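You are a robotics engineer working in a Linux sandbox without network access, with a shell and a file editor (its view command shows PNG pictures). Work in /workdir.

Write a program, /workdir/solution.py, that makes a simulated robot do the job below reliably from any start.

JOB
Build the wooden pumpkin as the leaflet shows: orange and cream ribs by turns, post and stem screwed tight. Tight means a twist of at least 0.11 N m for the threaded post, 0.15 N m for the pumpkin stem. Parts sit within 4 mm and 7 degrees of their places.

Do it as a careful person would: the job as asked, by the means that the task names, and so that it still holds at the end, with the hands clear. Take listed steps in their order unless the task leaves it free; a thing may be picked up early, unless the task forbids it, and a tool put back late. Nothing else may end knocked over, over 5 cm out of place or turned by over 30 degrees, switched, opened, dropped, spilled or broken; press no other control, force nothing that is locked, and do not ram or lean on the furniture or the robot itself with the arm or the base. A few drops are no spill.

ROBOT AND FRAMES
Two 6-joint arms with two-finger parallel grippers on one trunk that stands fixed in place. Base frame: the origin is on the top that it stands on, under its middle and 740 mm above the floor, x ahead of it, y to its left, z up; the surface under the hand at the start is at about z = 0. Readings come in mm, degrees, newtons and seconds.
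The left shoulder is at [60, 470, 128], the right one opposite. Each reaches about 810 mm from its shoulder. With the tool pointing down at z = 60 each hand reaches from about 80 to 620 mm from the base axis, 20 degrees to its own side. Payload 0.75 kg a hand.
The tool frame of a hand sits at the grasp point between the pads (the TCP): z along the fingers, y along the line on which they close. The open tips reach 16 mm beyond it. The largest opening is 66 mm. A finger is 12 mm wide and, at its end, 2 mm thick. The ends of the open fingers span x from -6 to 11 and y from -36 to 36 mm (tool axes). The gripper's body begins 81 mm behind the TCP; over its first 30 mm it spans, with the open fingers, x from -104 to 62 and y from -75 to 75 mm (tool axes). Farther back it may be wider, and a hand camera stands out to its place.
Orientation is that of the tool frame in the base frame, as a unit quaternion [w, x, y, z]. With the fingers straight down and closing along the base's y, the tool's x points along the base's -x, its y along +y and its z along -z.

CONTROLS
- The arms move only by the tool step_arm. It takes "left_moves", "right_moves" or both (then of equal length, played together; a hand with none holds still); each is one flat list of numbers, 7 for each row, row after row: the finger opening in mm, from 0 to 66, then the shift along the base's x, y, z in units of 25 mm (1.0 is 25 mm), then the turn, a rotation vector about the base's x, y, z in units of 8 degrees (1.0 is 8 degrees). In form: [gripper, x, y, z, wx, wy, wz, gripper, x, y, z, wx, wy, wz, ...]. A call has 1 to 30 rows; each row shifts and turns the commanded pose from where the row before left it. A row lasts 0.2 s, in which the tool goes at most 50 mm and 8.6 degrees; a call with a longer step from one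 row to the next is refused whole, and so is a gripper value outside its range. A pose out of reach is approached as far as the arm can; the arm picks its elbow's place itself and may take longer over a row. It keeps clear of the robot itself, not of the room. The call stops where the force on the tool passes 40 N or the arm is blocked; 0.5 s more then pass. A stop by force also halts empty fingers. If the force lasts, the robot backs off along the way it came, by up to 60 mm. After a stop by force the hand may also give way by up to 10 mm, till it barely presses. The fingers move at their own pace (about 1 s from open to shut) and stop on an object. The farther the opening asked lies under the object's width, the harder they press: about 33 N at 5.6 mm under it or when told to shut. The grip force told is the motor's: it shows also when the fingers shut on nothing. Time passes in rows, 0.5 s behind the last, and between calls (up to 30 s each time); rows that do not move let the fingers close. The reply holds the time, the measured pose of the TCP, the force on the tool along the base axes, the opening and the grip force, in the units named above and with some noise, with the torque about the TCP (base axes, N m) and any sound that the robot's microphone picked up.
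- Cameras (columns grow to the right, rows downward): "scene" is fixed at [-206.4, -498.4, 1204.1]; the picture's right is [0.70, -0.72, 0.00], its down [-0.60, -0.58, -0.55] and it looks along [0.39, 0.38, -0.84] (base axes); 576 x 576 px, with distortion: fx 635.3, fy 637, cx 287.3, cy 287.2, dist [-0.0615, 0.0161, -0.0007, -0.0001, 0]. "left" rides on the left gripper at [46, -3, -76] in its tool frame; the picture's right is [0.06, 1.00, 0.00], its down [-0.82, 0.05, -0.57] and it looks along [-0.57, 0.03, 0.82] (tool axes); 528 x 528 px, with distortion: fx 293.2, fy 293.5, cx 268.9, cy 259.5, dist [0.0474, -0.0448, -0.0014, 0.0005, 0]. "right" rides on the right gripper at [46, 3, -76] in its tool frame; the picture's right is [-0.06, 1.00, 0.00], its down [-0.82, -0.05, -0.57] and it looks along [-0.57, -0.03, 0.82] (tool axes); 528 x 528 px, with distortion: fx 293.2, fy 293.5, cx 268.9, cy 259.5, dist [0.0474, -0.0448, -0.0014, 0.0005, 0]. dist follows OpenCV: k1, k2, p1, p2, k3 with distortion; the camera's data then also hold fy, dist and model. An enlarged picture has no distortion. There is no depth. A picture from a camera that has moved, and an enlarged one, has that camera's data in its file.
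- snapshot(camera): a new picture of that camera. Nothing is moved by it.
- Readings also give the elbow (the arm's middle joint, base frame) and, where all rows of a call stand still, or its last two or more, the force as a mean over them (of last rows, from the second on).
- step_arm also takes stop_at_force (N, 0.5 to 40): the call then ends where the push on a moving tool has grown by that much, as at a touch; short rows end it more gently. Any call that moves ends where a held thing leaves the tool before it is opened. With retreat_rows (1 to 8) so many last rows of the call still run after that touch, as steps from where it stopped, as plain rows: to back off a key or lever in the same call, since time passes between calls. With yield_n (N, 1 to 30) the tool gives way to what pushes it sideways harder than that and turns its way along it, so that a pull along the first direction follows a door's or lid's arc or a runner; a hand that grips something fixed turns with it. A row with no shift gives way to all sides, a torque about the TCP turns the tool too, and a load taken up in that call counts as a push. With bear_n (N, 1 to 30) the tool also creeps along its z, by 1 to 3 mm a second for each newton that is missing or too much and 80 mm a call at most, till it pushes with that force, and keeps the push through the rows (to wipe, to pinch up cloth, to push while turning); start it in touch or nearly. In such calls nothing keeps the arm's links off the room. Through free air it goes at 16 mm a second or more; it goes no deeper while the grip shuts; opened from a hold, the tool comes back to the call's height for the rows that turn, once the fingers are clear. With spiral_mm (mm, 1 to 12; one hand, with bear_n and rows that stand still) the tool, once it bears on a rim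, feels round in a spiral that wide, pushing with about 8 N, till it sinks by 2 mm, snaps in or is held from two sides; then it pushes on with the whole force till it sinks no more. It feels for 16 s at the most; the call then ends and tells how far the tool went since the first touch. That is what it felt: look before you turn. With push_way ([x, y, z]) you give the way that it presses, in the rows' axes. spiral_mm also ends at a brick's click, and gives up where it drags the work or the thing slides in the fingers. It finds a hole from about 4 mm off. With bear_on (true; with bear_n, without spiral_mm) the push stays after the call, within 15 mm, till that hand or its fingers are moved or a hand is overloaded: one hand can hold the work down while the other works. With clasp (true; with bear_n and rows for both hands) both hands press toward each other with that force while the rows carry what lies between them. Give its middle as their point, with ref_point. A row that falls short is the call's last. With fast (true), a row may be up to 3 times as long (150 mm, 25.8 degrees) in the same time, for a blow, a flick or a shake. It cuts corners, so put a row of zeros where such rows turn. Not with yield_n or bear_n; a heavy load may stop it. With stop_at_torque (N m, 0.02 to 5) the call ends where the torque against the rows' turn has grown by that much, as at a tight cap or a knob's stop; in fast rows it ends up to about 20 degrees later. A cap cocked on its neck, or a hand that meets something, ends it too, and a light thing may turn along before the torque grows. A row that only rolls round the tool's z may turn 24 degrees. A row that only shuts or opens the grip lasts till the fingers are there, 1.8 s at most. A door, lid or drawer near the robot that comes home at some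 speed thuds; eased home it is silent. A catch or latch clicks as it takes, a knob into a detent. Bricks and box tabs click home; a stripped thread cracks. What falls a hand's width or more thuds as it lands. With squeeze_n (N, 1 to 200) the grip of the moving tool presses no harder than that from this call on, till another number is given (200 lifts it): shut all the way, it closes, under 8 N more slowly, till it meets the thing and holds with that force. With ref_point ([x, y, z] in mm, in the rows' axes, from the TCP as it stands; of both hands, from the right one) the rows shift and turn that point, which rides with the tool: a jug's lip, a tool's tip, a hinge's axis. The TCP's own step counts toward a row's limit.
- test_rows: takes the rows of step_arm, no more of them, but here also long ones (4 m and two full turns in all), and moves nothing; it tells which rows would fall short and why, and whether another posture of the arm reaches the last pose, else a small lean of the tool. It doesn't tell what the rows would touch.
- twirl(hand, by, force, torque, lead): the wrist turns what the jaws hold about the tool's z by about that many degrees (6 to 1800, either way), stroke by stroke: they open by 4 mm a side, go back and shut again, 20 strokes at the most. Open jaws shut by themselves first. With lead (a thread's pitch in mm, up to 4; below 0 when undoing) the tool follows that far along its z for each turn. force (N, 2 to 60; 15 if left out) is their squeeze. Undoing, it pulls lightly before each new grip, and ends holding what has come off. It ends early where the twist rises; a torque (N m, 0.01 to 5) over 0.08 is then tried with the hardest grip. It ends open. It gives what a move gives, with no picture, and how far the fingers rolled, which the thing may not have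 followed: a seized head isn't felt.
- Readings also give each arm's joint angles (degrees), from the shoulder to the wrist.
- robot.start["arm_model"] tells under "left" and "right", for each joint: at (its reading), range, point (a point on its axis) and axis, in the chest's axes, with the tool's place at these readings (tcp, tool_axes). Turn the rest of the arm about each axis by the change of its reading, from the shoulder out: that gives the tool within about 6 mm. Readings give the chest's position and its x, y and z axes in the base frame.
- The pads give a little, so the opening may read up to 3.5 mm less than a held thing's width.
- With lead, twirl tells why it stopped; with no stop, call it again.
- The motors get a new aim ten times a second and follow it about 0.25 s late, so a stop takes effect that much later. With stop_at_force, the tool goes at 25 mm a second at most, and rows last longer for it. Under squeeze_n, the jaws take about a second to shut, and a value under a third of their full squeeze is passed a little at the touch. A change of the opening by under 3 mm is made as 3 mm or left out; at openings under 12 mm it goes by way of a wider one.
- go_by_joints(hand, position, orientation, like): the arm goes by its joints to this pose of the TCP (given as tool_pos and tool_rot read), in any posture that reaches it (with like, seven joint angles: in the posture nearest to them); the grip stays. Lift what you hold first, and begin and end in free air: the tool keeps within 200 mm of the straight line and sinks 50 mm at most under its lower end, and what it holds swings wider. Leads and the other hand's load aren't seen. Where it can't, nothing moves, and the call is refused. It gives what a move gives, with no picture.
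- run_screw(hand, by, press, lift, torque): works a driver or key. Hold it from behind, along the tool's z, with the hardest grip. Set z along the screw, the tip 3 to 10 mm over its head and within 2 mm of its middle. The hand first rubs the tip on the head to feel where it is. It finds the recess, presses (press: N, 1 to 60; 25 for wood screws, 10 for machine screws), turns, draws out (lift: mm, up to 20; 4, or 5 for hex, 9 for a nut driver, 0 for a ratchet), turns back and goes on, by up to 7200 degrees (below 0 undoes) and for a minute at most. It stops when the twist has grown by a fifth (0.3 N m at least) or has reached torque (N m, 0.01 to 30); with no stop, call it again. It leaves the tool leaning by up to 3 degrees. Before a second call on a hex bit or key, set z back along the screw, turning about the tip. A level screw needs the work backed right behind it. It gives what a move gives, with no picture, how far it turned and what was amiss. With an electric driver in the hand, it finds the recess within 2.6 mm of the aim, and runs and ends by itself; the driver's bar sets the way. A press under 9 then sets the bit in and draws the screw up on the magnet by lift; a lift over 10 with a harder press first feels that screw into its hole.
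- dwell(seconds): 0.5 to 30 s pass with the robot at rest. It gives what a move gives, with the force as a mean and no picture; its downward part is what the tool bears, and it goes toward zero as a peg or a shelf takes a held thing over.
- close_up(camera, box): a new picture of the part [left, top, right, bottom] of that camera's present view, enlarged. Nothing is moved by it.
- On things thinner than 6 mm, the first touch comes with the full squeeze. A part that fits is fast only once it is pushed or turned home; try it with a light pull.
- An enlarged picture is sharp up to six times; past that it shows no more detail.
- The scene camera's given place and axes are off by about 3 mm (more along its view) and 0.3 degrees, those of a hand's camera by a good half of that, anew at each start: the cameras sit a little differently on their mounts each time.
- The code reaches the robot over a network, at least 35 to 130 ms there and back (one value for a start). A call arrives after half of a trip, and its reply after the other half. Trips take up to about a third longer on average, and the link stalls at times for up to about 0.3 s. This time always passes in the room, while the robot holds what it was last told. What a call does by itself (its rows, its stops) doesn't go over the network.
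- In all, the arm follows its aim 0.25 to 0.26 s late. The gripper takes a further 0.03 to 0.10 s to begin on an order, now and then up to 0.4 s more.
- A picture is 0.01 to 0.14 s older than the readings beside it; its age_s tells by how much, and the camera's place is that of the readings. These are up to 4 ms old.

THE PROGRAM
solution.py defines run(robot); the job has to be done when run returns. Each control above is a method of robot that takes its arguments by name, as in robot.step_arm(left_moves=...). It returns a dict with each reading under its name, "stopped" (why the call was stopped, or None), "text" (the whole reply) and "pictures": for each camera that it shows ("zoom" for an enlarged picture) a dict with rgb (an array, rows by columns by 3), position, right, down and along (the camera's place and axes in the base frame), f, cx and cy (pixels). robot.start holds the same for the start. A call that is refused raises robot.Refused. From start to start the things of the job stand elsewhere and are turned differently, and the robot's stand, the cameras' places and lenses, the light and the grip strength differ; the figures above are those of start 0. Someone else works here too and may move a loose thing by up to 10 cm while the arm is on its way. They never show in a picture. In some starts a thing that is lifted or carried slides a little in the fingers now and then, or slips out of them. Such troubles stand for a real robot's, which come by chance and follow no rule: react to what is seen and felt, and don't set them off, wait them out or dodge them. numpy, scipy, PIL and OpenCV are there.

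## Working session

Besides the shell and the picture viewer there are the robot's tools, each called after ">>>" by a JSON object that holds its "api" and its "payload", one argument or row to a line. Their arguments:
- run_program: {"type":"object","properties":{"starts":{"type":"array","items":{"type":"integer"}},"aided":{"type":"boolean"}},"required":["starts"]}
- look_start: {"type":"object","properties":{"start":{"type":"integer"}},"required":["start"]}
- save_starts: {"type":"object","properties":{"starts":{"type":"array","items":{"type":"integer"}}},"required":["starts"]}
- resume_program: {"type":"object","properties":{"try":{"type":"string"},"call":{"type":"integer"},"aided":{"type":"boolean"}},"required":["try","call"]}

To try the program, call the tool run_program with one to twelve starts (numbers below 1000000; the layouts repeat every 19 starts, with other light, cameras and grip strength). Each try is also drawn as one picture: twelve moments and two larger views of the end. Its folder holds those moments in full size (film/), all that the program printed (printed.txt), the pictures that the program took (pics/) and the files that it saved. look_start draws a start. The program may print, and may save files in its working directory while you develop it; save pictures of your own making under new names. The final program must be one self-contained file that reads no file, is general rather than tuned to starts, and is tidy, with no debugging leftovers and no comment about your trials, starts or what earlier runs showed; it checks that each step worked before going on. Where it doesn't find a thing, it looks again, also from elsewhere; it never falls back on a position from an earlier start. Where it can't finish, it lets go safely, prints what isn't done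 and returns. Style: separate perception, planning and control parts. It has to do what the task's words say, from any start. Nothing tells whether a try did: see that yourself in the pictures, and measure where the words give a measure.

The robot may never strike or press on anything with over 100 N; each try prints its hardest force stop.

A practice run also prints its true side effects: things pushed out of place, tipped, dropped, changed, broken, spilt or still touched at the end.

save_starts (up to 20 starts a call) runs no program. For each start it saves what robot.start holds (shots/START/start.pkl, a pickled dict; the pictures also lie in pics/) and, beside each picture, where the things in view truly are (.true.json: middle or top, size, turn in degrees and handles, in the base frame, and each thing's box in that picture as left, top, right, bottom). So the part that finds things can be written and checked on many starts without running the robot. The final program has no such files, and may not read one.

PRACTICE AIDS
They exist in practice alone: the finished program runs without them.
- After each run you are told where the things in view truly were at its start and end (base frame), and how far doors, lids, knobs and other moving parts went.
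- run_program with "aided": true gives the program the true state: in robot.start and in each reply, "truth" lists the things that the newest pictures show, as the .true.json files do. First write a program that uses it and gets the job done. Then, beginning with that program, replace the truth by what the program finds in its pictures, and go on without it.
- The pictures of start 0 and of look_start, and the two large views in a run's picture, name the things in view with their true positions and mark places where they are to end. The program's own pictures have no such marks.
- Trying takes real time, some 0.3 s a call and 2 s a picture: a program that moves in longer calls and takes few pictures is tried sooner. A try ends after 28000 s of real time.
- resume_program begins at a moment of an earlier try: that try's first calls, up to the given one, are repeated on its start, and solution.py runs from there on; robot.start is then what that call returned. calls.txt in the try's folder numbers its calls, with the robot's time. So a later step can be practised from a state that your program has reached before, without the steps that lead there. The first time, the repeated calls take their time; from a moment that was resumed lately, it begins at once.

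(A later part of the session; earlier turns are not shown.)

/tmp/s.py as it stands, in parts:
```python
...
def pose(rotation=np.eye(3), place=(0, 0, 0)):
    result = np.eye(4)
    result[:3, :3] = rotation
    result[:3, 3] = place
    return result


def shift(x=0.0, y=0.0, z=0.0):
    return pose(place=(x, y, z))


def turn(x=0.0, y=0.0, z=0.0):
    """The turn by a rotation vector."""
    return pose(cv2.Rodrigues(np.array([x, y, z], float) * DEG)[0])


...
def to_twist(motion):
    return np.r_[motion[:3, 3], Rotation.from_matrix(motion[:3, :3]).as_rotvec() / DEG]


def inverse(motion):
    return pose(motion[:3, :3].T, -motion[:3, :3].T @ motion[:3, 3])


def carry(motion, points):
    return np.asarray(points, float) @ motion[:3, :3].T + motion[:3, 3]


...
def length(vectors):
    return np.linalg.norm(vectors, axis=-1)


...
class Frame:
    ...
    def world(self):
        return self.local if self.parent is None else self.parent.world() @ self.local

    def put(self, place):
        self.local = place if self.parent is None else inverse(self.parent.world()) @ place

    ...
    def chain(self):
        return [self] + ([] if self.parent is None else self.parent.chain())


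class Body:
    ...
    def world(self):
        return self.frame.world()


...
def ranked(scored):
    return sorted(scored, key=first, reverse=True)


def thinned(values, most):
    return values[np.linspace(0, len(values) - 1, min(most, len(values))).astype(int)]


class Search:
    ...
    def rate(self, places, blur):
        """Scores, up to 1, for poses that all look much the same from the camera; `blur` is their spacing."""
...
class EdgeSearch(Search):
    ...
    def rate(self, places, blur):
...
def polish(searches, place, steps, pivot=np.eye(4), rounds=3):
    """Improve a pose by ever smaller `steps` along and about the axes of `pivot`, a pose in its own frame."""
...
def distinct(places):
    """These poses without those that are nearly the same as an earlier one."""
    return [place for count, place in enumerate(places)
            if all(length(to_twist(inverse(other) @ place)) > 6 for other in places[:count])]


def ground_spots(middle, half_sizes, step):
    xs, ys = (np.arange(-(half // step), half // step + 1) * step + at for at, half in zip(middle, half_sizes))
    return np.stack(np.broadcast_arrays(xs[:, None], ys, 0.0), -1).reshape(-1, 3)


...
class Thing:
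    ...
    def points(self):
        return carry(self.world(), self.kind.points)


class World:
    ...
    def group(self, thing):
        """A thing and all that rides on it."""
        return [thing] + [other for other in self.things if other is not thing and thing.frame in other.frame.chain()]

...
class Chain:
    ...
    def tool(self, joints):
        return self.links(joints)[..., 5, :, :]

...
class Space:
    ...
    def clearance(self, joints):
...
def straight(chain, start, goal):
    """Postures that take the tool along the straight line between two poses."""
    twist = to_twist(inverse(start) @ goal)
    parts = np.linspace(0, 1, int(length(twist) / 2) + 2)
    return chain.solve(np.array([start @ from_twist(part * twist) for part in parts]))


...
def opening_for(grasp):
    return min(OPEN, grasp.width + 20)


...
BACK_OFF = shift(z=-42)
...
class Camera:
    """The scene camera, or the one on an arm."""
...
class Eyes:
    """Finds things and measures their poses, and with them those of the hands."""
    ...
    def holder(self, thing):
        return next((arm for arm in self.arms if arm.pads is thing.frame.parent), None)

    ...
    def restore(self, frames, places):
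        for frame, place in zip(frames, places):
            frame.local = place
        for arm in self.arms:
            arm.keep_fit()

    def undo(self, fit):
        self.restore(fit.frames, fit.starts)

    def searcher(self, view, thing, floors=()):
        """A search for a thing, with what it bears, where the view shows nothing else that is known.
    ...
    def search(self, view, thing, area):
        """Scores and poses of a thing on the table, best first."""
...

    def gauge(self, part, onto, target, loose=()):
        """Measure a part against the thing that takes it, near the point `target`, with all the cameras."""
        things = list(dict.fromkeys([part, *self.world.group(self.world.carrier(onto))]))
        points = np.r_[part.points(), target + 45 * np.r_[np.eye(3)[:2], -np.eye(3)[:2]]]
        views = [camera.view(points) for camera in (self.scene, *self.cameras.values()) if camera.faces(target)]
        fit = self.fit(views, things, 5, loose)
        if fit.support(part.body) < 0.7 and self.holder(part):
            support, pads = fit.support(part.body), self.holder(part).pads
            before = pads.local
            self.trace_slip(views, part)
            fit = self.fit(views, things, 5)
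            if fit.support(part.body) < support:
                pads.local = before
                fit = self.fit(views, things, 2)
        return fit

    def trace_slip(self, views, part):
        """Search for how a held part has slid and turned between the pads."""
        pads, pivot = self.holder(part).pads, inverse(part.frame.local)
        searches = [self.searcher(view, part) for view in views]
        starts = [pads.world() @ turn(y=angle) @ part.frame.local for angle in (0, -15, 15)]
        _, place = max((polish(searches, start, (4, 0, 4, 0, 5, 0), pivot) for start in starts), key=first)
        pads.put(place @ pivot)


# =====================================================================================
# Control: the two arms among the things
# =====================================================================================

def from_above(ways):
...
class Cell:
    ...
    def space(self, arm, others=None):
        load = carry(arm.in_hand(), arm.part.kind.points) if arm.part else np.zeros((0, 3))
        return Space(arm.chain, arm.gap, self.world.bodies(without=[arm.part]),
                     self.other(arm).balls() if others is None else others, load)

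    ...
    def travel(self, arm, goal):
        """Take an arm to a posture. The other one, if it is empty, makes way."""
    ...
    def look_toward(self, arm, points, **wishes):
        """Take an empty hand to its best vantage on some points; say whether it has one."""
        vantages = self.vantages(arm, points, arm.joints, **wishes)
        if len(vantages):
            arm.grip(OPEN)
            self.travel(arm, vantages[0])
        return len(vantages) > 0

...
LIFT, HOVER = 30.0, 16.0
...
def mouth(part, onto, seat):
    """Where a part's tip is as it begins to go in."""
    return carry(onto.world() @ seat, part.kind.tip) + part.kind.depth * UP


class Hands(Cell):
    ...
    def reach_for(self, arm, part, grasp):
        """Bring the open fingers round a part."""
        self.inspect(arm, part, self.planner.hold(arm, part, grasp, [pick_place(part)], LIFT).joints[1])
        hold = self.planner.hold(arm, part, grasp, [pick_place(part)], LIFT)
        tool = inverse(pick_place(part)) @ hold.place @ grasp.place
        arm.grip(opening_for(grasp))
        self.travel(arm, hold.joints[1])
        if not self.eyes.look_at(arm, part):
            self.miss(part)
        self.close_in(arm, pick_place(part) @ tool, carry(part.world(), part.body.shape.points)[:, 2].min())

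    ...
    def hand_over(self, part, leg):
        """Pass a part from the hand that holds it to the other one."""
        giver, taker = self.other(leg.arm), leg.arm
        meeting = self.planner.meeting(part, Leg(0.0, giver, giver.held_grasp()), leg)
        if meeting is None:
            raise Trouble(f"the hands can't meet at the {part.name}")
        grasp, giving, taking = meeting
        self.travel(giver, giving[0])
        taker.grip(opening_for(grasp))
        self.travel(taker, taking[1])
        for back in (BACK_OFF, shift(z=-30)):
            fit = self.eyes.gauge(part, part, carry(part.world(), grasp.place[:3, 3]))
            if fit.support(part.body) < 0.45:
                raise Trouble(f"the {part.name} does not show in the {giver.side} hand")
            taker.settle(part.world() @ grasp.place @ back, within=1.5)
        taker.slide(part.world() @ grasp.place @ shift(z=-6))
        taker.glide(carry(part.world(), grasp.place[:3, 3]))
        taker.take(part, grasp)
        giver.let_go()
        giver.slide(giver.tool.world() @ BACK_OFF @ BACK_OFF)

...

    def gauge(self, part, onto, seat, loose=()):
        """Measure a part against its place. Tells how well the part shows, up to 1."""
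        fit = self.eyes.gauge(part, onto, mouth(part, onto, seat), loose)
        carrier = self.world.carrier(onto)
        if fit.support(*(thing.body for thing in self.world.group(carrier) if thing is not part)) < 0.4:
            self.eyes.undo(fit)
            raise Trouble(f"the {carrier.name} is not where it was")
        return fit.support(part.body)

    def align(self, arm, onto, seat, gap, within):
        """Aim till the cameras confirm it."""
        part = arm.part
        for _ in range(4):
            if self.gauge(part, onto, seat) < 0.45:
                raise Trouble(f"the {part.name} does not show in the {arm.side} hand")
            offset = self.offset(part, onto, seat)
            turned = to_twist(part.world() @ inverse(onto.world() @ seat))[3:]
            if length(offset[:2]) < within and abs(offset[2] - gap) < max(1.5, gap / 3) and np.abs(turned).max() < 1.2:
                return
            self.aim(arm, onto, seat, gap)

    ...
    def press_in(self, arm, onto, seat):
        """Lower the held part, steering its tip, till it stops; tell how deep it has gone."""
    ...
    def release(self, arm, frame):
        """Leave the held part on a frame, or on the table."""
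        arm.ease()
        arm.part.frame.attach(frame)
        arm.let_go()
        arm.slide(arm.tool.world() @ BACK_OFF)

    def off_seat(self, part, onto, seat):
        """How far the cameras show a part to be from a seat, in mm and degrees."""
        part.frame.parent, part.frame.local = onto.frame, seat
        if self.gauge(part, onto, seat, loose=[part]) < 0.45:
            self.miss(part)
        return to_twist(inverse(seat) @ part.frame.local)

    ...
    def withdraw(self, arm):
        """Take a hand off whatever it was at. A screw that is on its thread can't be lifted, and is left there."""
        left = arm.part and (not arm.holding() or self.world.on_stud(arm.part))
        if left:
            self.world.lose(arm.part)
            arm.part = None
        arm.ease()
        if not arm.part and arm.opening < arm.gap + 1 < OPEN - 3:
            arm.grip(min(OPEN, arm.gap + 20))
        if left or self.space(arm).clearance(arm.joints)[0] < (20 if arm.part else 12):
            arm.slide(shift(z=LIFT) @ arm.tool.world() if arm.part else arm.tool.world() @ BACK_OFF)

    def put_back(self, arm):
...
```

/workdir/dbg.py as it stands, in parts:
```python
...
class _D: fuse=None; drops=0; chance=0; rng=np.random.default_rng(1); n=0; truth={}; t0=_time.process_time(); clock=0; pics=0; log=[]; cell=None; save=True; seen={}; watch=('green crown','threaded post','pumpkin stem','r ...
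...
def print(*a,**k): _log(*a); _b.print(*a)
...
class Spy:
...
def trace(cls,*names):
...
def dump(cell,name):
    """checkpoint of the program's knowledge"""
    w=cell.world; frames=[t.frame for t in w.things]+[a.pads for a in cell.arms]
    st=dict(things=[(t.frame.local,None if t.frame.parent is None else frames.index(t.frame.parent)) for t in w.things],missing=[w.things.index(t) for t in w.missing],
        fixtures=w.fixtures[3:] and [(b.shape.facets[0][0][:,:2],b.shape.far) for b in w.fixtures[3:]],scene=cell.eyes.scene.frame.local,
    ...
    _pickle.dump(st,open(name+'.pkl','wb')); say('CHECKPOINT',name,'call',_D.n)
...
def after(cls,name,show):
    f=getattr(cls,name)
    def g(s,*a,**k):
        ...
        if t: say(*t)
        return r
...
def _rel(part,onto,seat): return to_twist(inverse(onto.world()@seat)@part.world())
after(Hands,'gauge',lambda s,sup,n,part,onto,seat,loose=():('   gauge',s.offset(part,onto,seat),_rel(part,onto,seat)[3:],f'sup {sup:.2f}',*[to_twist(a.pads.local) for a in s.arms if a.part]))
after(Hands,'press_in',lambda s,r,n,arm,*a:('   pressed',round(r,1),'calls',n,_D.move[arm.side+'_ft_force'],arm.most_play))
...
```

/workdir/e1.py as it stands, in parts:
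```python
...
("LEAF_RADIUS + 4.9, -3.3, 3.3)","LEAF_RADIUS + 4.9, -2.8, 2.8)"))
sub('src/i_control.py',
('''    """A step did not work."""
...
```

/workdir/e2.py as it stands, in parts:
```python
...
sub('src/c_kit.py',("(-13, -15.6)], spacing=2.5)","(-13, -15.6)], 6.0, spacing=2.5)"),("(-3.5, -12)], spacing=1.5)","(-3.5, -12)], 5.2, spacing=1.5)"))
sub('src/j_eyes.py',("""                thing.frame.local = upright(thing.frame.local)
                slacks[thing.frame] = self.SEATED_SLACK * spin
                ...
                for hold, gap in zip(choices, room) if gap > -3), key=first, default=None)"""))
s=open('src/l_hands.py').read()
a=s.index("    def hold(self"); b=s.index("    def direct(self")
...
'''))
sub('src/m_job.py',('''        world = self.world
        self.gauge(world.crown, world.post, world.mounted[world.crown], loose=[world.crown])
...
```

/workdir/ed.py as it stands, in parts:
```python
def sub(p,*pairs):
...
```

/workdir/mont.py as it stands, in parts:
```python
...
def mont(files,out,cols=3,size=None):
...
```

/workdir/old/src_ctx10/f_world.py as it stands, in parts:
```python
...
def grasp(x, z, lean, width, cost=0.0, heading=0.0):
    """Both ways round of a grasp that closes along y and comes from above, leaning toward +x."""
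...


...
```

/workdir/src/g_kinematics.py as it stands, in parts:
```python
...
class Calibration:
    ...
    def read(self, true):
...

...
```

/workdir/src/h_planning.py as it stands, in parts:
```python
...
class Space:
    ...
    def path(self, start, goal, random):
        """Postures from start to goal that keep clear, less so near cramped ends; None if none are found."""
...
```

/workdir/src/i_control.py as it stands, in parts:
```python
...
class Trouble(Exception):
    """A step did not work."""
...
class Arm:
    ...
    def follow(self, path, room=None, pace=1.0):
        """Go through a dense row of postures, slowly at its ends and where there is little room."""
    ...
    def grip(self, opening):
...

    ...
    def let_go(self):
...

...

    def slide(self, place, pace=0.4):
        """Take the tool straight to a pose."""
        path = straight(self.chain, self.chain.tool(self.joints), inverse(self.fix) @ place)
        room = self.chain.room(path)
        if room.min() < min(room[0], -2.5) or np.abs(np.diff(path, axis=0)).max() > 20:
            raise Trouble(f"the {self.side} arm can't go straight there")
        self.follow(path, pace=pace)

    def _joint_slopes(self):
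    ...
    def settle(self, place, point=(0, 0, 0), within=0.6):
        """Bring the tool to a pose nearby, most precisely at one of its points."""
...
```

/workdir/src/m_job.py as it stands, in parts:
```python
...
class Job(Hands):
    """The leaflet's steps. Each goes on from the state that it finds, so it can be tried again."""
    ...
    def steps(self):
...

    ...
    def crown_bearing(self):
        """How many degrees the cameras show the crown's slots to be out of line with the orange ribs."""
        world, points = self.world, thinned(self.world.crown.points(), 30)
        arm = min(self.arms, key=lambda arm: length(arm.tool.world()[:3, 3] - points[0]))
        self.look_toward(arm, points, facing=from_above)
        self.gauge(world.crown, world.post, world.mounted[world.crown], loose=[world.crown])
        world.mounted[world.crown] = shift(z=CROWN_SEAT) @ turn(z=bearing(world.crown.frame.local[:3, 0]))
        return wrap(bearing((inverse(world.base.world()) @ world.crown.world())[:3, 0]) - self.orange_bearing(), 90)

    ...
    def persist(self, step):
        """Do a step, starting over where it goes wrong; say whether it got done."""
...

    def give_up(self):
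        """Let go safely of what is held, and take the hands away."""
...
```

View /tmp/m1.png

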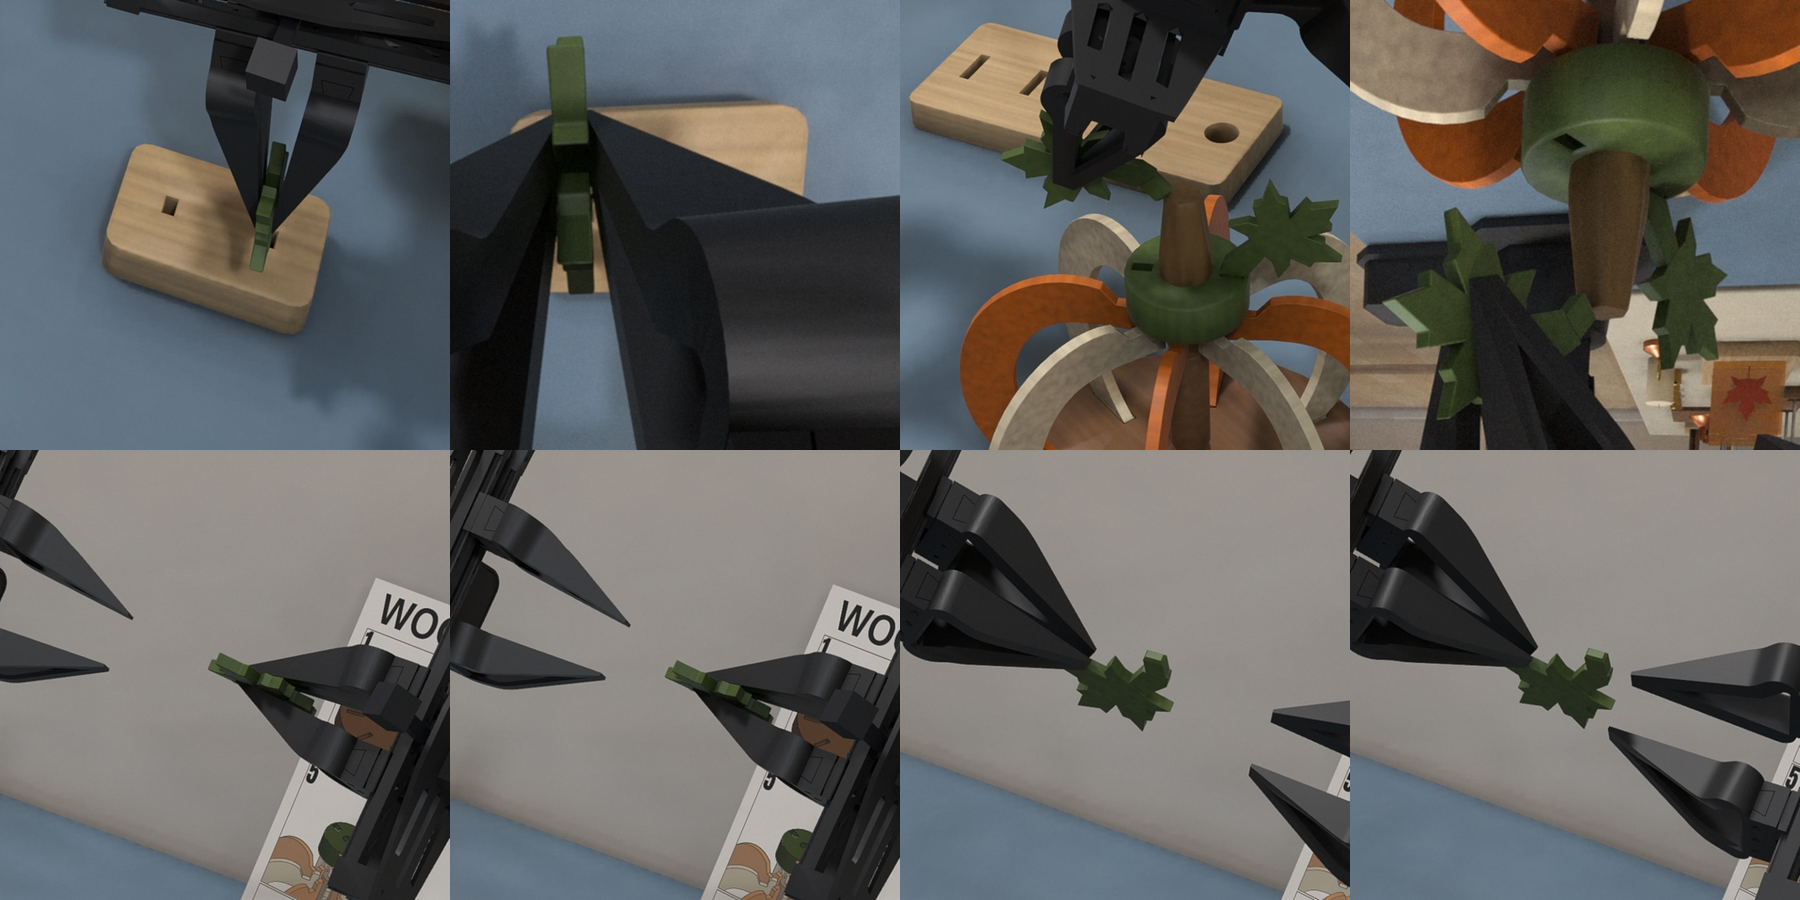

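```bash
cd /workdir && cat > s1.py <<'EOF'
import glob,re,numpy as np,collections
rows=collections.defaultdict(list)
for f in sorted(glob.glob('runs/0[4-6]*/log.txt')):
    L=open(f).read().splitlines()
    for i,l in enumerate(L):
        if '   gauge' in l and l.count('[')>=4:
            j=i-1
            while j>0 and '  fit ' not in L[j]: j-=1
            m=re.search(r'fit \S+ (\w+):([\d./]+)',L[j])
            sup=float(re.search(r'sup ([\d.]+)',l).group(1))
            v=[float(x) for x in m.group(2).split('/')]
            pads=np.array(re.findall(r'-?\d+\.?\d*',l.split('sup')[1].split('[')[1]),float)
            final='release' in ''.join(L[i+1:i+2])
            rows[m.group(1)].append((sup,v,pads,final,f,l[:5]))
for k,r in rows.items():
    s=np.array([x[0] for x in r]); fin=np.array([x[3] for x in r]); 
    print(k,len(r),'pooled pct 0,1,5,25,50',np.percentile(s,[0,1,5,25,50]).round(2),'final',fin.sum(),np.percentile(s[fin],[0,1,5,25,50]).round(2))
    three=np.array([x[1] for x in r if len(x[1])==3])
    print('   scene',np.percentile(three[:,0],[0,1,5,25,50]).round(2),'second best',np.percentile(np.sort(three,1)[:,1],[0,1,5,25,50]).round(2),'worst',np.percentile(np.sort(three,1)[:,0],[0,1,5,25,50]).round(2))
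    a=np.array([abs(x[2][4]) for x in r]); d=np.array([np.hypot(x[2][0],x[2][2]) for x in r])
    print('   slip deg pct 50,90,99,100',np.percentile(a,[50,90,99,100]).round(1),'mm',np.percentile(d,[50,90,99,100]).round(1))
    big=collections.OrderedDict((x[4],(round(x[2][4]),x[5])) for x in r if abs(x[2][4])>12)
    print('   big',[(k.split('/')[1],v) for k,v in big.items()][:14])
EOF
python3 s1.py; sed -n 110,125p src/e_search.py
```

```text
post 224 pooled pct 0,1,5,25,50 [0.7  0.72 0.78 0.87 0.9 ] final 55 [0.77 0.79 0.81 0.88 0.92]
   scene [0.   0.   0.65 0.84 0.89] second best [0.62 0.66 0.73 0.81 0.85] worst [0.   0.   0.37 0.69 0.74]
   slip deg pct 50,90,99,100 [ 0.5  1.7  8.5 13.5] mm [ 1.2  3.2 12.3 19.4]
   big [('049_start213', (-13, '[127 '))]
rib 1672 pooled pct 0,1,5,25,50 [0.28 0.76 0.83 0.88 0.91] final 415 [0.71 0.78 0.84 0.89 0.92]
   scene [0.   0.   0.   0.84 0.9 ] second best [0.26 0.71 0.78 0.84 0.87] worst [0.   0.   0.   0.74 0.81]
   slip deg pct 50,90,99,100 [ 0.7  2.6  9.2 29.8] mm [ 1.2  5.  18.4 29.5]
   big [('045_start8', (15, '[449 ')), ('051_start212', (30, '[409 ')), ('051_start215', (16, '[802 '))]
crown 263 pooled pct 0,1,5,25,50 [0.81 0.85 0.88 0.93 0.95] final 49 [0.81 0.82 0.86 0.9  0.92]
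   scene [0.   0.   0.03 0.82 0.88] second best [0.63 0.74 0.82 0.87 0.9 ] worst [0.   0.   0.03 0.76 0.84]
   slip deg pct 50,90,99,100 [0.6 4.4 8.4 9.5] mm [ 0.8  2.5 10.6 10.7]
   big []
stem 182 pooled pct 0,1,5,25,50 [0.43 0.74 0.78 0.82 0.86] final 46 [0.76 0.77 0.79 0.82 0.86]
   scene [0.   0.   0.   0.32 0.78] second best [0.33 0.59 0.67 0.74 0.79] worst [0.   0.   0.   0.32 0.6 ]
   slip deg pct 50,90,99,100 [ 0.8  2.7  8.1 30. ] mm [ 1.5  5.5 16.4 16.8]
   big [('051_start218', (-30, '[1297'))]
leaf 446 pooled pct 0,1,5,25,50 [0.21 0.31 0.87 0.9  0.92] final 87 [0.87 0.87 0.88 0.91 0.92]
   scene [0.   0.   0.   0.59 0.84] second best [0.17 0.27 0.77 0.84 0.87] worst [0.   0.   0.   0.59 0.8 ]
   slip deg pct 50,90,99,100 [ 0.6  2.   4.7 11.1] mm [ 1.2  3.7 16.9 35.8]
   big []
    """Improve a pose by ever smaller `steps` along and about the axes of `pivot`, a pose in its own frame."""
    steps = np.array(steps, float)
    twists = np.array(list(itertools.product(*((-1, 0, 1) if step else (0,) for step in steps))))
    for _ in range(rounds):
        moves = np.array([pivot @ from_twist(twist * steps) @ inverse(pivot) for twist in twists])
        for _ in range(4):
            scores = np.mean([search.rate(place @ moves, 0.7 * steps[:3].max()) for search in searches], 0)
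            if scores.max() <= scores[len(moves) // 2]:
                break
            place = place @ moves[scores.argmax()]
        steps /= 2
    return scores.max(), place


def distinct(places):
    """These poses without those that are nearly the same as an earlier one."""
```

```bash
cd /workdir && cat >> s1.py <<'EOF'
print([(k,x[4].split('/')[1],x[5],x[0],x[1]) for k,r in rows.items() for x in r if x[0]<0.7])
EOF
python3 s1.py | tail -1; sed -n 125,135p src/e_search.py; grep -n "def ground_spots" -A4 src/*.py; grep -h CHECKPOINT runs/068_start246/log.txt | awk '{printf "%s:%s ", $(NF-2), $NF}'; echo; cat runs/071_start323846/printed.txt; cat runs/071_start327950/printed.txt; cat p1.py | head -8
```

```text
[('rib', '043_start2', '[325 ', 0.68, [0.5, 0.78, 0.58]), ('rib', '051_start213', '[773 ', 0.38, [0.55, 0.43, 0.16]), ('rib', '051_start213', '[788 ', 0.29, [0.24, 0.26, 0.32]), ('rib', '051_start215', '[784 ', 0.56, [0.23, 0.27, 0.86]), ('rib', '051_start215', '[790 ', 0.28, [0.43, 0.05]), ('rib', '051_start215', '[802 ', 0.54, [0.59, 0.45]), ('stem', '051_start218', '[1297', 0.43, [0.0, 0.33, 0.5]), ('leaf', '041_start13', '[1100', 0.21, [0.17, 0.15, 0.3]), ('leaf', '041_start13', '[1111', 0.29, [0.15, 0.27, 0.4]), ('leaf', '041_start13', '[1122', 0.29, [0.19, 0.22, 0.48]), ('leaf', '041_start13', '[1133', 0.23, [0.2, 0.14, 0.41]), ('leaf', '041_start13', '[1145', 0.3, [0.27, 0.16, 0.58]), ('leaf', '041_start13', '[1156', 0.33, [0.25, 0.2, 0.59]), ('leaf', '041_start13', '[1168', 0.37, [0.24, 0.32, 0.53]), ('leaf', '049_start221', '[1479', 0.39, [0.5, 0.22, 0.51]), ('leaf', '049_start221', '[1489', 0.39, [0.53, 0.18, 0.6])]
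    """These poses without those that are nearly the same as an earlier one."""
    return [place for count, place in enumerate(places)
            if all(length(to_twist(inverse(other) @ place)) > 6 for other in places[:count])]


def ground_spots(middle, half_sizes, step):
    xs, ys = (np.arange(-(half // step), half // step + 1) * step + at for at, half in zip(middle, half_sizes))
    return np.stack(np.broadcast_arrays(xs[:, None], ys, 0.0), -1).reshape(-1, 3)


def slots_found(views, blockers, place, radius, heights, count):
src/e_search.py:130:def ground_spots(middle, half_sizes, step):
src/e_search.py-131-    xs, ys = (np.arange(-(half // step), half // step + 1) * step + at for at, half in zip(middle, half_sizes))
src/e_search.py-132-    return np.stack(np.broadcast_arrays(xs[:, None], ys, 0.0), -1).reshape(-1, 3)
src/e_search.py-133-
src/e_search.py-134-
s00:75 s01:301 s02:358 s03:427 s04:494 s05:552 s06:605 s07:673 s08:757 s09:819 s10:880 s11:1134 s12:1137 s13:1201 s14:1261 s15:1266 
The post is tight: it has borne a twist of 0.23 N m.
Trouble: the left arm can't go straight there.
Trouble: the orange rib is not where it was.
The stem is tight: it has borne a twist of 0.24 N m.
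The pumpkin is built.
The post is tight: it has borne a twist of 0.21 N m.
Trouble: the orange rib does not sit right.
The stem is tight: it has borne a twist of 0.30 N m.
The pumpkin is built.
import sys,time; exec(''.join(open(f).read() for f in sorted(__import__('glob').glob('src/[a-y]_*.py'))))
import pickle,glob,json
np.set_printoptions(precision=2,suppress=True,linewidth=200)
def say(*a): print(*a)
class R: pass
def offline(s):
    r=R(); r.start=pickle.load(open(f'shots/{s}/start.pkl','rb')); c=Job(r); w=c.world
    T=[t for f in glob.glob(f'shots/{s}/pics/*.true.json') for t in json.load(open(f))['things']]
```

```bash
cd /workdir && python3 - <<'EOF'
import glob,re,os
P='runs/071_start323846/pics'
fs=sorted(glob.glob(P+'/*.png'),key=lambda f:int(os.path.basename(f).split('_')[0]))
print(len(fs),[os.path.basename(f)[:-4] for f in fs if 'zoom' not in f])
c=[l.split() for l in open('runs/071_start323846/calls.txt')]
print([ (x[0],x[1]) for x in c if x[3]=='snapshot'],len(c))
EOF
```

```text
348 ['000_scene', '000_left', '000_right', '006_scene', '007_scene', '019_left', '022_left', '024_left', '027_left', '031_left', '035_left', '041_right', '044_right', '046_right', '049_right', '054_right', '056_right', '405_scene', '410_scene', '415_scene', '419_right', '423_scene']
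[('5', '9.0'), ('6', '9.2'), ('15', '36.8'), ('17', '42.9'), ('19', '46.2'), ('21', '49.8'), ('24', '57.9'), ('27', '66.5'), ('31', '82.1'), ('33', '87.8'), ('35', '92.2'), ('37', '95.5'), ('40', '107.0'), ('42', '112.2'), ('365', '486.1'), ('370', '492.7'), ('375', '498.2'), ('379', '504.3'), ('383', '505.4')] 1272
```

```bash
cd /workdir && python3 - <<'EOF'
import glob,re,os
from mont import mont
P='runs/071_start323846/pics'
fs=sorted(glob.glob(P+'/*.png'),key=lambda f:int(os.path.basename(f).split('_')[0]))
s=[f for f in fs if 350<=int(os.path.basename(f).split('_')[0])<=406]
print([os.path.basename(f)[:-4] for f in s]); mont(s,'/tmp/m1.png',7,230)
EOF
```

```text
['352_zoom', '353_zoom', '354_zoom', '362_zoom', '363_zoom', '364_zoom', '376_zoom', '377_zoom', '378_zoom', '386_zoom', '387_zoom', '388_zoom', '389_zoom', '390_zoom', '391_zoom', '393_zoom', '395_zoom', '399_zoom', '400_zoom', '401_zoom', '402_zoom', '403_zoom', '404_zoom', '405_scene', '406_zoom']
```

View /tmp/m1.png

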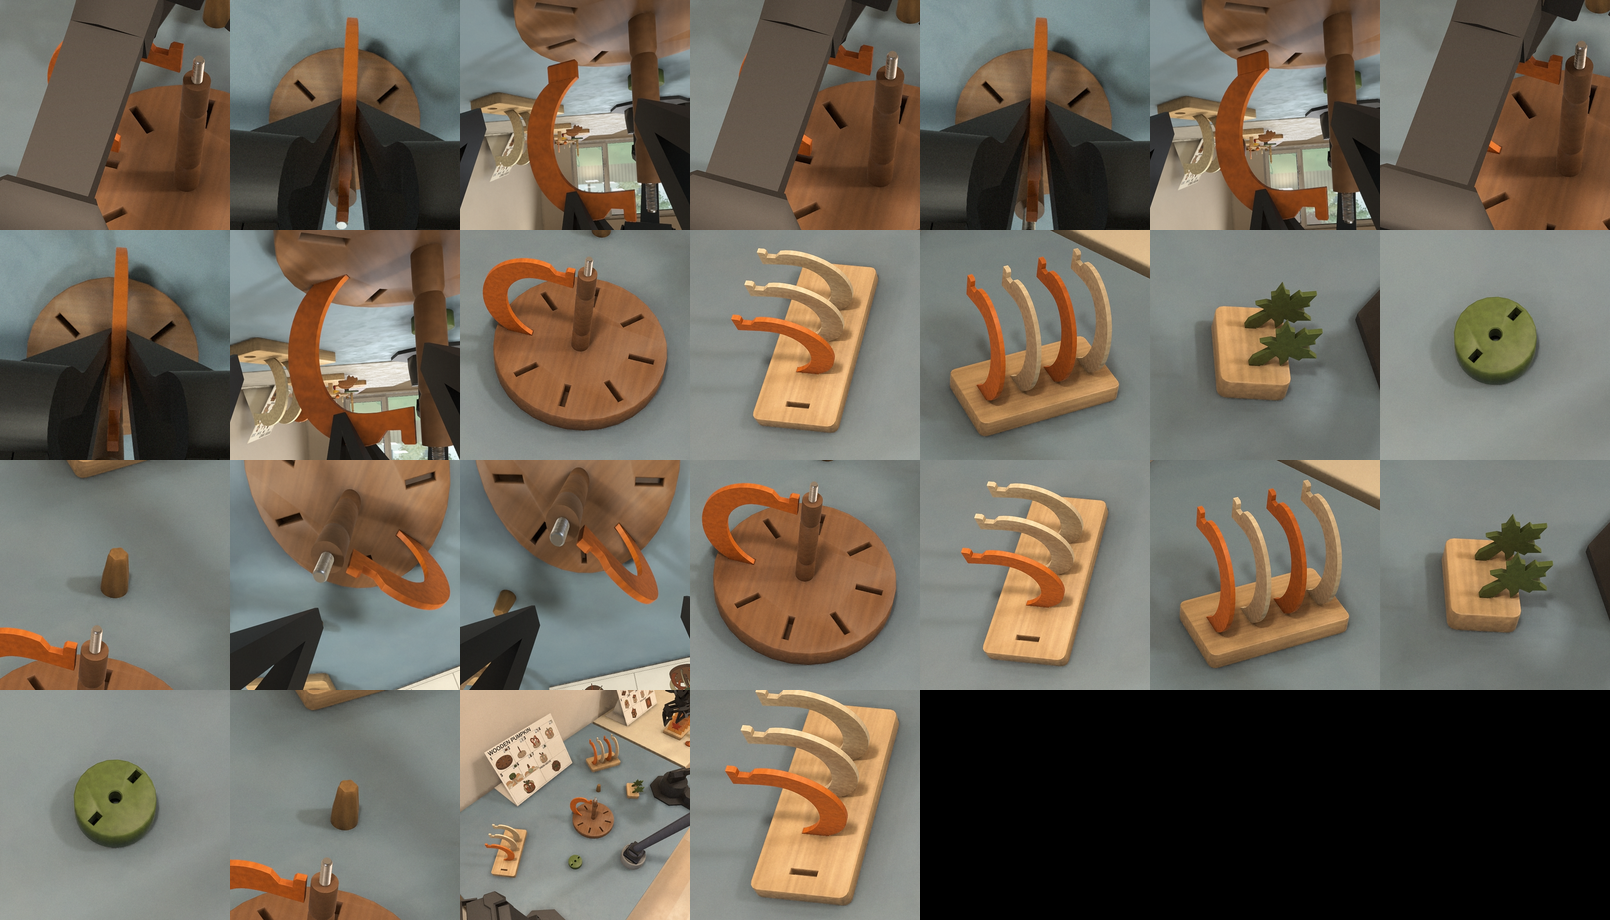

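```bash
cd /workdir && cp -r src old/src_v2 && python3 - <<'EOF'
from ed import sub
s=open('src/j_eyes.py').read()
i=s.index("        fit = self.fit(views, things, 5, loose)\n        if fit.support(part.body) < 0.7 and self.holder(part):")
s=s[:i]+'''        fit = self.fit(views, things, 5, loose)
        if self.holder(part) and fit.support(part.body) < 0.8:
            for place in self.search_in_hand(views, part):
                support, fitted = fit.support(part.body), [frame.local for frame in fit.frames]
                self.holder(part).pads.put(place @ inverse(part.frame.local))
                slipped = self.fit(views, things, 4)
                if slipped.support(part.body) > support + 0.02:
                    slipped.starts, fit = fit.starts, slipped
                else:
                    self.restore(fit.frames, fitted)
        return fit

    def search_in_hand(self, views, part):
        """The likeliest poses, best first, of a held part that may have slid and turned between the pads."""
        searches, pivot = [self.searcher(view, part) for view in views], inverse(part.frame.local)
        slides = np.array([shift(x, 0, z) for x, z, _ in ground_spots((0, 0), (24, 24), 4)])
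        found = []
        for angle in range(-180, 180, 8):
            places = self.holder(part).pads.world() @ slides @ turn(y=angle) @ part.frame.local
            scores = np.mean([search.rate(places, 2.5) for search in searches], 0)
            found.append((scores.max() * (1 - abs(angle) / 1200), places[scores.argmax()]))
        found = ranked(polish(searches, place, (2, 0, 2, 0, 3, 0), pivot) for _, place in ranked(found)[:8])
        return distinct([place for score, place in found if score > 0.8 * found[0][0]])[:3]
'''
open('src/j_eyes.py','w').write(s)

sub('src/i_control.py',('''    def slide(self, place, pace=0.4):
        """Take the tool straight to a pose."""
        path = straight(self.chain, self.chain.tool(self.joints), inverse(self.fix) @ place)
        room = self.chain.room(path)
        if room.min() < min(room[0], -2.5) or np.abs(np.diff(path, axis=0)).max() > 20:
            raise Trouble(f"the {self.side} arm can't go straight there")
        self.follow(path, pace=pace)
''','''    def _way_to(self, place):
        """Postures on the straight line to a pose, as far as the joints allow, and whether they get there."""
        path = straight(self.chain, self.chain.tool(self.joints), inverse(self.fix) @ place)
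        room, jumps = self.chain.room(path), np.abs(np.diff(path, axis=0, prepend=path[:1])).max(1)
        allowed = np.logical_and.accumulate((room >= min(room[0], -2.5)) & (jumps <= 20))
        return path[allowed], allowed.all()

    def slide(self, place, pace=0.4):
        """Take the tool straight to a pose."""
        path, whole = self._way_to(place)
        if not whole:
            raise Trouble(f"the {self.side} arm can't go straight there")
        self.follow(path, pace=pace)

    def back_off(self):
        """Draw the open fingers straight back, as far as the joints allow."""
        path, _ = self._way_to(self.tool.world() @ BACK_OFF)
        if len(path) > 1:
            self.follow(path, pace=0.4)
'''))

sub('src/l_hands.py',
('''        self.travel(giver, giving[0])
        taker.grip(opening_for(grasp))
        self.travel(taker, taking[1])
        for back in (BACK_OFF, shift(z=-30)):
            fit = self.eyes.gauge(part, part, carry(part.world(), grasp.place[:3, 3]))
            if fit.support(part.body) < 0.45:
                raise Trouble(f"the {part.name} does not show in the {giver.side} hand")
            taker.settle(''','''        self.travel(giver, giving[0])
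        normal = giver.tool.world()[:3, 1]
        self.look_toward(taker, thinned(part.points(), 30), facing=lambda ways: (ways @ normal) ** 2)
        self.gauge_held(giver, part, carry(part.world(), grasp.place[:3, 3]))
        taker.grip(opening_for(grasp))
        self.travel(taker, taking[1])
        for back in (BACK_OFF, shift(z=-30)):
            self.gauge_held(giver, part, carry(part.world(), grasp.place[:3, 3]))
            taker.settle('''),
('''    def gauge(self, part, onto, seat, loose=()):
        """Measure a part against its place. Tells how well the part shows, up to 1."""
        fit = self.eyes.gauge(part, onto, mouth(part, onto, seat), loose)
        carrier = self.world.carrier(onto)
        if fit.support(*(thing.body for thing in self.world.group(carrier) if thing is not part)) < 0.4:
            self.eyes.undo(fit)
            raise Trouble(f"the {carrier.name} is not where it was")
        return fit.support(part.body)
''','''    def gauge(self, part, onto, target, loose=()):
        """Measure a part against another thing near the point `target`. Tells how well the part shows, up to 1."""
        fit, carrier = self.eyes.gauge(part, onto, target, loose), self.world.carrier(onto)
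        others = [thing.body for thing in self.world.group(carrier) if thing is not part]
        if others and fit.support(*others) < 0.4:
            self.eyes.undo(fit)
            raise Trouble(f"the {carrier.name} is not where it was")
        return fit.support(part.body)

    def gauge_held(self, arm, onto, target):
        """Measure the held part. If it has turned far between the fingers, its way has to be planned anew."""
        part, pads = arm.part, arm.pads.local
        if self.gauge(part, onto, target) < 0.58:
            raise Trouble(f"the {part.name} does not show in the {arm.side} hand")
        if length(to_twist(inverse(pads) @ arm.pads.local)[3:]) > 16:
            raise Trouble(f"the {part.name} has turned in the {arm.side} hand")
'''),
('''            if self.gauge(part, onto, seat) < 0.45:
                raise Trouble(f"the {part.name} does not show in the {arm.side} hand")
            offset =''','''            self.gauge_held(arm, onto, mouth(part, onto, seat))
            offset ='''),
('''            self.gauge(part, onto, seat)
            if self.press_in(arm, onto, seat @ shift(*nudge)) > depth - 2:
                self.gauge(part, onto, seat)
                if -self.offset(part, onto, seat)[2] > depth - 2:
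                    return
''','''            self.gauge_held(arm, onto, mouth(part, onto, seat))
            if self.press_in(arm, onto, seat @ shift(*nudge)) > depth - 2:
                self.gauge_held(arm, onto, mouth(part, onto, seat))
                x, y, gap = self.offset(part, onto, seat)
                if -gap > depth - 2 and np.hypot(x, y) < 4:
                    return
'''),
('''        arm.let_go()
        arm.slide(arm.tool.world() @ BACK_OFF)
''','''        arm.let_go()
        arm.back_off()
'''),
("if self.gauge(part, onto, seat, loose=[part]) < 0.45:","if self.gauge(part, onto, mouth(part, onto, seat), loose=[part]) < 0.45:"),
('''            self.gauge(part, onto, seat)
            if abs(to_twist''','''            self.gauge(part, onto, mouth(part, onto, seat))
            if abs(to_twist'''),
('''                break
        arm.slide(arm.tool.world() @ BACK_OFF)
''','''                break
        arm.back_off()
'''),
('''        arm.grip(opening_for(grasp))
        arm.slide(arm.tool.world() @ BACK_OFF)
''','''        arm.grip(opening_for(grasp))
        arm.back_off()
'''),
('''        if left or self.space(arm).clearance(arm.joints)[0] < (20 if arm.part else 12):
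            arm.slide(shift(z=LIFT) @ arm.tool.world() if arm.part else arm.tool.world() @ BACK_OFF)
''','''        room = self.space(arm).clearance(arm.joints)[0]
        if arm.part and room < 20:
            arm.slide(shift(z=LIFT) @ arm.tool.world())
        elif left or room < 12:
            arm.back_off()
'''))
sub('src/m_job.py',("        self.gauge(world.crown, world.post, world.mounted[world.crown], loose=[world.crown])\n",
"        target = mouth(world.crown, world.post, world.mounted[world.crown])\n        self.gauge(world.crown, world.post, target, loose=[world.crown])\n"))
sub('dbg.py',("""after(Hands,'gauge',lambda s,sup,n,part,onto,seat,loose=():('   gauge',s.offset(part,onto,seat),_rel(part,onto,seat)[3:],f'sup {sup:.2f}',""",
"""after(Hands,'gauge',lambda s,sup,n,part,onto,target,loose=():('   gauge',carry(part.world(),part.kind.tip)-target,np.zeros(1),f'sup {sup:.2f}',"""))
EOF
cat > x20.py <<'EOF'
# dev run that stores samples of the first gauge at each hover / hand-over for offline tests
trace(Hands,'hand_over','swivel','withdraw')
trace(Job,'recover','take_stock')
_eg=Eyes.gauge; _D.lastpart=None; _D.samples=0
def _gauge(s,part,onto,target,loose=()):
    pics=[]; cu=Camera.view
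    def view(cam,points=None,margin=12.0):
        v=cu(cam,points,margin); pics.append((cam.name,_D.last['pictures']['zoom'])); return v
    Camera.view=view
    try: fit=_eg(s,part,onto,target,loose)
    finally: Camera.view=cu
    if s.holder(part) and (part is not _D.lastpart or onto is part) and fit.support(part.body)>0.7:
        _D.lastpart=part; _D.samples+=1; w=s.world; name='g%02d'%_D.samples
        dump(_D.cell,name); _pickle.dump((w.things.index(part),w.things.index(onto),target,pics),open(name+'.pics','wb'))
    return fit
Eyes.gauge=_gauge
def run(robot):
    job=Job(Spy(robot)); steps=job.steps(); _D.save=False
    try:
        while steps and job.persist(steps[0][1]):
            dump(job,"s%02d"%(16-len(steps))); steps.pop(0)
        if steps: job.give_up(); print("NOT DONE: "+", ".join(n for n,_ in steps))
        else: print("BUILT")
    except Exception: print(_tb.format_exc()[-1200:])
EOF
cat src/*.py > /tmp/s.py; awk 'length>120' /tmp/s.py; python3 lint.py /tmp/s.py; grep -n "self.gauge(\|self.gauge_held(" src/*.py | wc -l; ./mk.sh src/[a-y]_*.py dbg.py x20.py; python3 -c "import ast;ast.parse(open('solution.py').read())"
```

```text
unused run 2611
undefined set()
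9
```

>>> {"api": "run_program", "payload": {
  "starts": [288419,323846,1003],
  "aided": true
}}

```text
start 288419: the program ran to its end; ended at 1557 s after 1276 calls; force stops 0; side effects: none; picture: runs/072_start288419/film.png
truly, at the start (base frame, mm): round pumpkin base middle [188.0, 44.0, 19.0], turned -106.0 degrees; orange rib middle [400.0, 390.0, 78.0], turned -167.0 degrees; cream rib middle [420.0, 304.0, 78.0], turned -167.0 degrees; orange rib middle [410.0, 347.0, 78.0], turned -167.0 degrees; cream rib middle [423.0, -301.0, 78.0], turned 146.0 degrees; orange rib middle [448.0, -265.0, 78.0], turned 146.0 degrees; cream rib middle [430.0, 261.0, 78.0], turned -167.0 degrees; orange rib middle [398.0, -337.0, 78.0], turned 146.0 degrees; cream rib middle [373.0, -373.0, 78.0], turned 146.0 degrees; green crown middle [156.0, 246.0, 11.0], turned -118.0 degrees; wooden leaf middle [152.0, -240.0, 43.0], turned -165.0 degrees; wooden leaf middle [163.0, -283.0, 43.0], turned -165.0 degrees; threaded post middle [434.0, 217.0, 81.0], turned 103.0 degrees; pumpkin stem middle [226.0, -137.0, 22.0], turned 91.0 degrees; short rib rack middle [405.0, -315.0, 11.0], turned -124.0 degrees; long rib rack middle [414.0, 302.0, 11.0], turned -77.0 degrees
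truly, at the end (base frame, mm): round pumpkin base middle [188.0, 44.0, 19.0], turned -106.0 degrees; orange rib middle [205.0, 105.0, 80.0], turned 74.0 degrees; cream rib middle [157.0, 99.0, 80.0], turned 119.0 degrees; orange rib middle [127.0, 61.0, 80.0], turned 165.0 degrees; cream rib middle [219.0, -11.0, 80.0], turned -61.0 degrees; orange rib middle [248.0, 27.0, 80.0], turned -15.0 degrees; cream rib middle [243.0, 75.0, 80.0], turned 29.0 degrees; orange rib middle [171.0, -17.0, 80.0], turned -106.0 degrees; cream rib middle [132.0, 13.0, 80.0], turned -150.0 degrees; green crown middle [187.0, 44.0, 153.0], turned -106.0 degrees; wooden leaf middle [175.0, 1.0, 184.0], turned -106.0 degrees; wooden leaf middle [199.0, 86.0, 184.0], turned 74.0 degrees; threaded post middle [188.0, 44.0, 99.0], turned -173.0 degrees; pumpkin stem middle [188.0, 44.0, 186.0], turned 53.0 degrees; leaf pane middle [280.0, -839.0, 66.0], turned 0.0 degrees; leaf pane middle [280.0, -887.0, 66.0], turned 0.0 degrees
The post is tight: it has borne a twist of 0.22 N m.
The stem is tight: it has borne a twist of 0.22 N m.
BUILT

start 323846: the program ran to its end; ended at 1414 s after 1190 calls; force stops 0; side effects: none; picture: runs/072_start323846/film.png
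truly, at the start (base frame, mm): round pumpkin base middle [249.0, -43.0, 19.0], turned -65.0 degrees; orange rib middle [366.0, 402.0, 78.0], turned -144.0 degrees; cream rib middle [418.0, 331.0, 78.0], turned -144.0 degrees; orange rib middle [392.0, 367.0, 78.0], turned -144.0 degrees; cream rib middle [477.0, -382.0, 78.0], turned 153.0 degrees; orange rib middle [497.0, -343.0, 78.0], turned 153.0 degrees; cream rib middle [444.0, 295.0, 78.0], turned -144.0 degrees; orange rib middle [458.0, -421.0, 78.0], turned 153.0 degrees; cream rib middle [438.0, -461.0, 78.0], turned 153.0 degrees; green crown middle [170.0, 175.0, 11.0], turned -90.0 degrees; wooden leaf middle [177.0, -318.0, 43.0], turned -143.0 degrees; wooden leaf middle [203.0, -353.0, 43.0], turned -143.0 degrees; threaded post middle [464.0, 256.0, 81.0], turned 126.0 degrees; pumpkin stem middle [349.0, -212.0, 22.0], turned 97.0 degrees; short rib rack middle [462.0, -399.0, 11.0], turned -117.0 degrees; leaf block middle [209.0, -322.0, 11.0], turned -53.0 degrees
truly, at the end (base frame, mm): round pumpkin base middle [249.0, -44.0, 19.0], turned -66.0 degrees; orange rib middle [223.0, 13.0, 80.0], turned 114.0 degrees; cream rib middle [189.0, -22.0, 80.0], turned 159.0 degrees; orange rib middle [191.0, -70.0, 80.0], turned -156.0 degrees; cream rib middle [308.0, -67.0, 80.0], turned -21.0 degrees; orange rib middle [306.0, -18.0, 80.0], turned 24.0 degrees; cream rib middle [271.0, 15.0, 80.0], turned 70.0 degrees; orange rib middle [275.0, -102.0, 80.0], turned -66.0 degrees; cream rib middle [226.0, -103.0, 80.0], turned -111.0 degrees; green crown middle [248.0, -44.0, 153.0], turned -64.0 degrees; wooden leaf middle [266.0, -84.0, 184.0], turned -64.0 degrees; wooden leaf middle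 [229.0, -4.0, 184.0], turned 116.0 degrees; threaded post middle [249.0, -44.0, 99.0], turned 40.0 degrees; pumpkin stem middle [249.0, -44.0, 186.0], turned 139.0 degrees; leaf block middle [209.0, -323.0, 11.0], turned -53.0 degrees; short rib rack middle [457.0, -399.0, 11.0], turned -117.0 degrees
The post is tight: it has borne a twist of 0.26 N m.
Trouble: the stem is not where it was.
The stem is tight: it has borne a twist of 0.27 N m.
BUILT

start 1003: the program ran to its end; ended at 1456 s after 1183 calls; force stops 0; side effects: none; picture: runs/072_start1003/film.png
truly, at the start (base frame, mm): round pumpkin base middle [262.0, -48.0, 19.0], turned -70.0 degrees; orange rib middle [487.0, 412.0, 78.0], turned 157.0 degrees; cream rib middle [452.0, 331.0, 78.0], turned 157.0 degrees; orange rib middle [469.0, 372.0, 78.0], turned 157.0 degrees; cream rib middle [519.0, -261.0, 78.0], turned 178.0 degrees; orange rib middle [520.0, -217.0, 78.0], turned 178.0 degrees; cream rib middle [435.0, 291.0, 78.0], turned 157.0 degrees; orange rib middle [517.0, -305.0, 78.0], turned 178.0 degrees; cream rib middle [515.0, -349.0, 78.0], turned 178.0 degrees; green crown middle [249.0, 149.0, 11.0], turned -99.0 degrees; wooden leaf middle [130.0, -311.0, 43.0], turned -158.0 degrees; wooden leaf middle [147.0, -352.0, 43.0], turned -158.0 degrees; threaded post middle [411.0, 253.0, 81.0], turned 67.0 degrees; pumpkin stem middle [185.0, -228.0, 22.0], turned 102.0 degrees; short rib rack middle [511.0, -283.0, 11.0], turned -92.0 degrees; leaf block middle [160.0, -323.0, 11.0], turned -68.0 degrees
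truly, at the end (base frame, mm): round pumpkin base middle [264.0, -49.0, 19.0], turned -71.0 degrees; orange rib middle [286.0, -108.0, 80.0], turned -71.0 degrees; cream rib middle [207.0, -21.0, 80.0], turned 154.0 degrees; orange rib middle [244.0, 11.0, 80.0], turned 109.0 degrees; cream rib middle [236.0, -106.0, 80.0], turned -116.0 degrees; orange rib middle [324.0, -29.0, 80.0], turned 19.0 degrees; cream rib middle [292.0, 8.0, 80.0], turned 63.0 degrees; orange rib middle [204.0, -69.0, 80.0], turned -162.0 degrees; cream rib middle [321.0, -77.0, 80.0], turned -26.0 degrees; green crown middle [264.0, -49.0, 153.0], turned -70.0 degrees; wooden leaf middle [279.0, -90.0, 184.0], turned -70.0 degrees; wooden leaf middle [248.0, -7.0, 184.0], turned 110.0 degrees; threaded post middle [264.0, -49.0, 99.0], turned -101.0 degrees; pumpkin stem middle [264.0, -49.0, 186.0], turned 108.0 degrees; leaf pane middle [280.0, -939.0, 66.0], turned 0.0 degrees; leaf pane middle [280.0, -987.0, 66.0], turned 0.0 degrees
The post is tight: it has borne a twist of 0.24 N m.
The stem is tight: it has borne a twist of 0.21 N m.
BUILT
```

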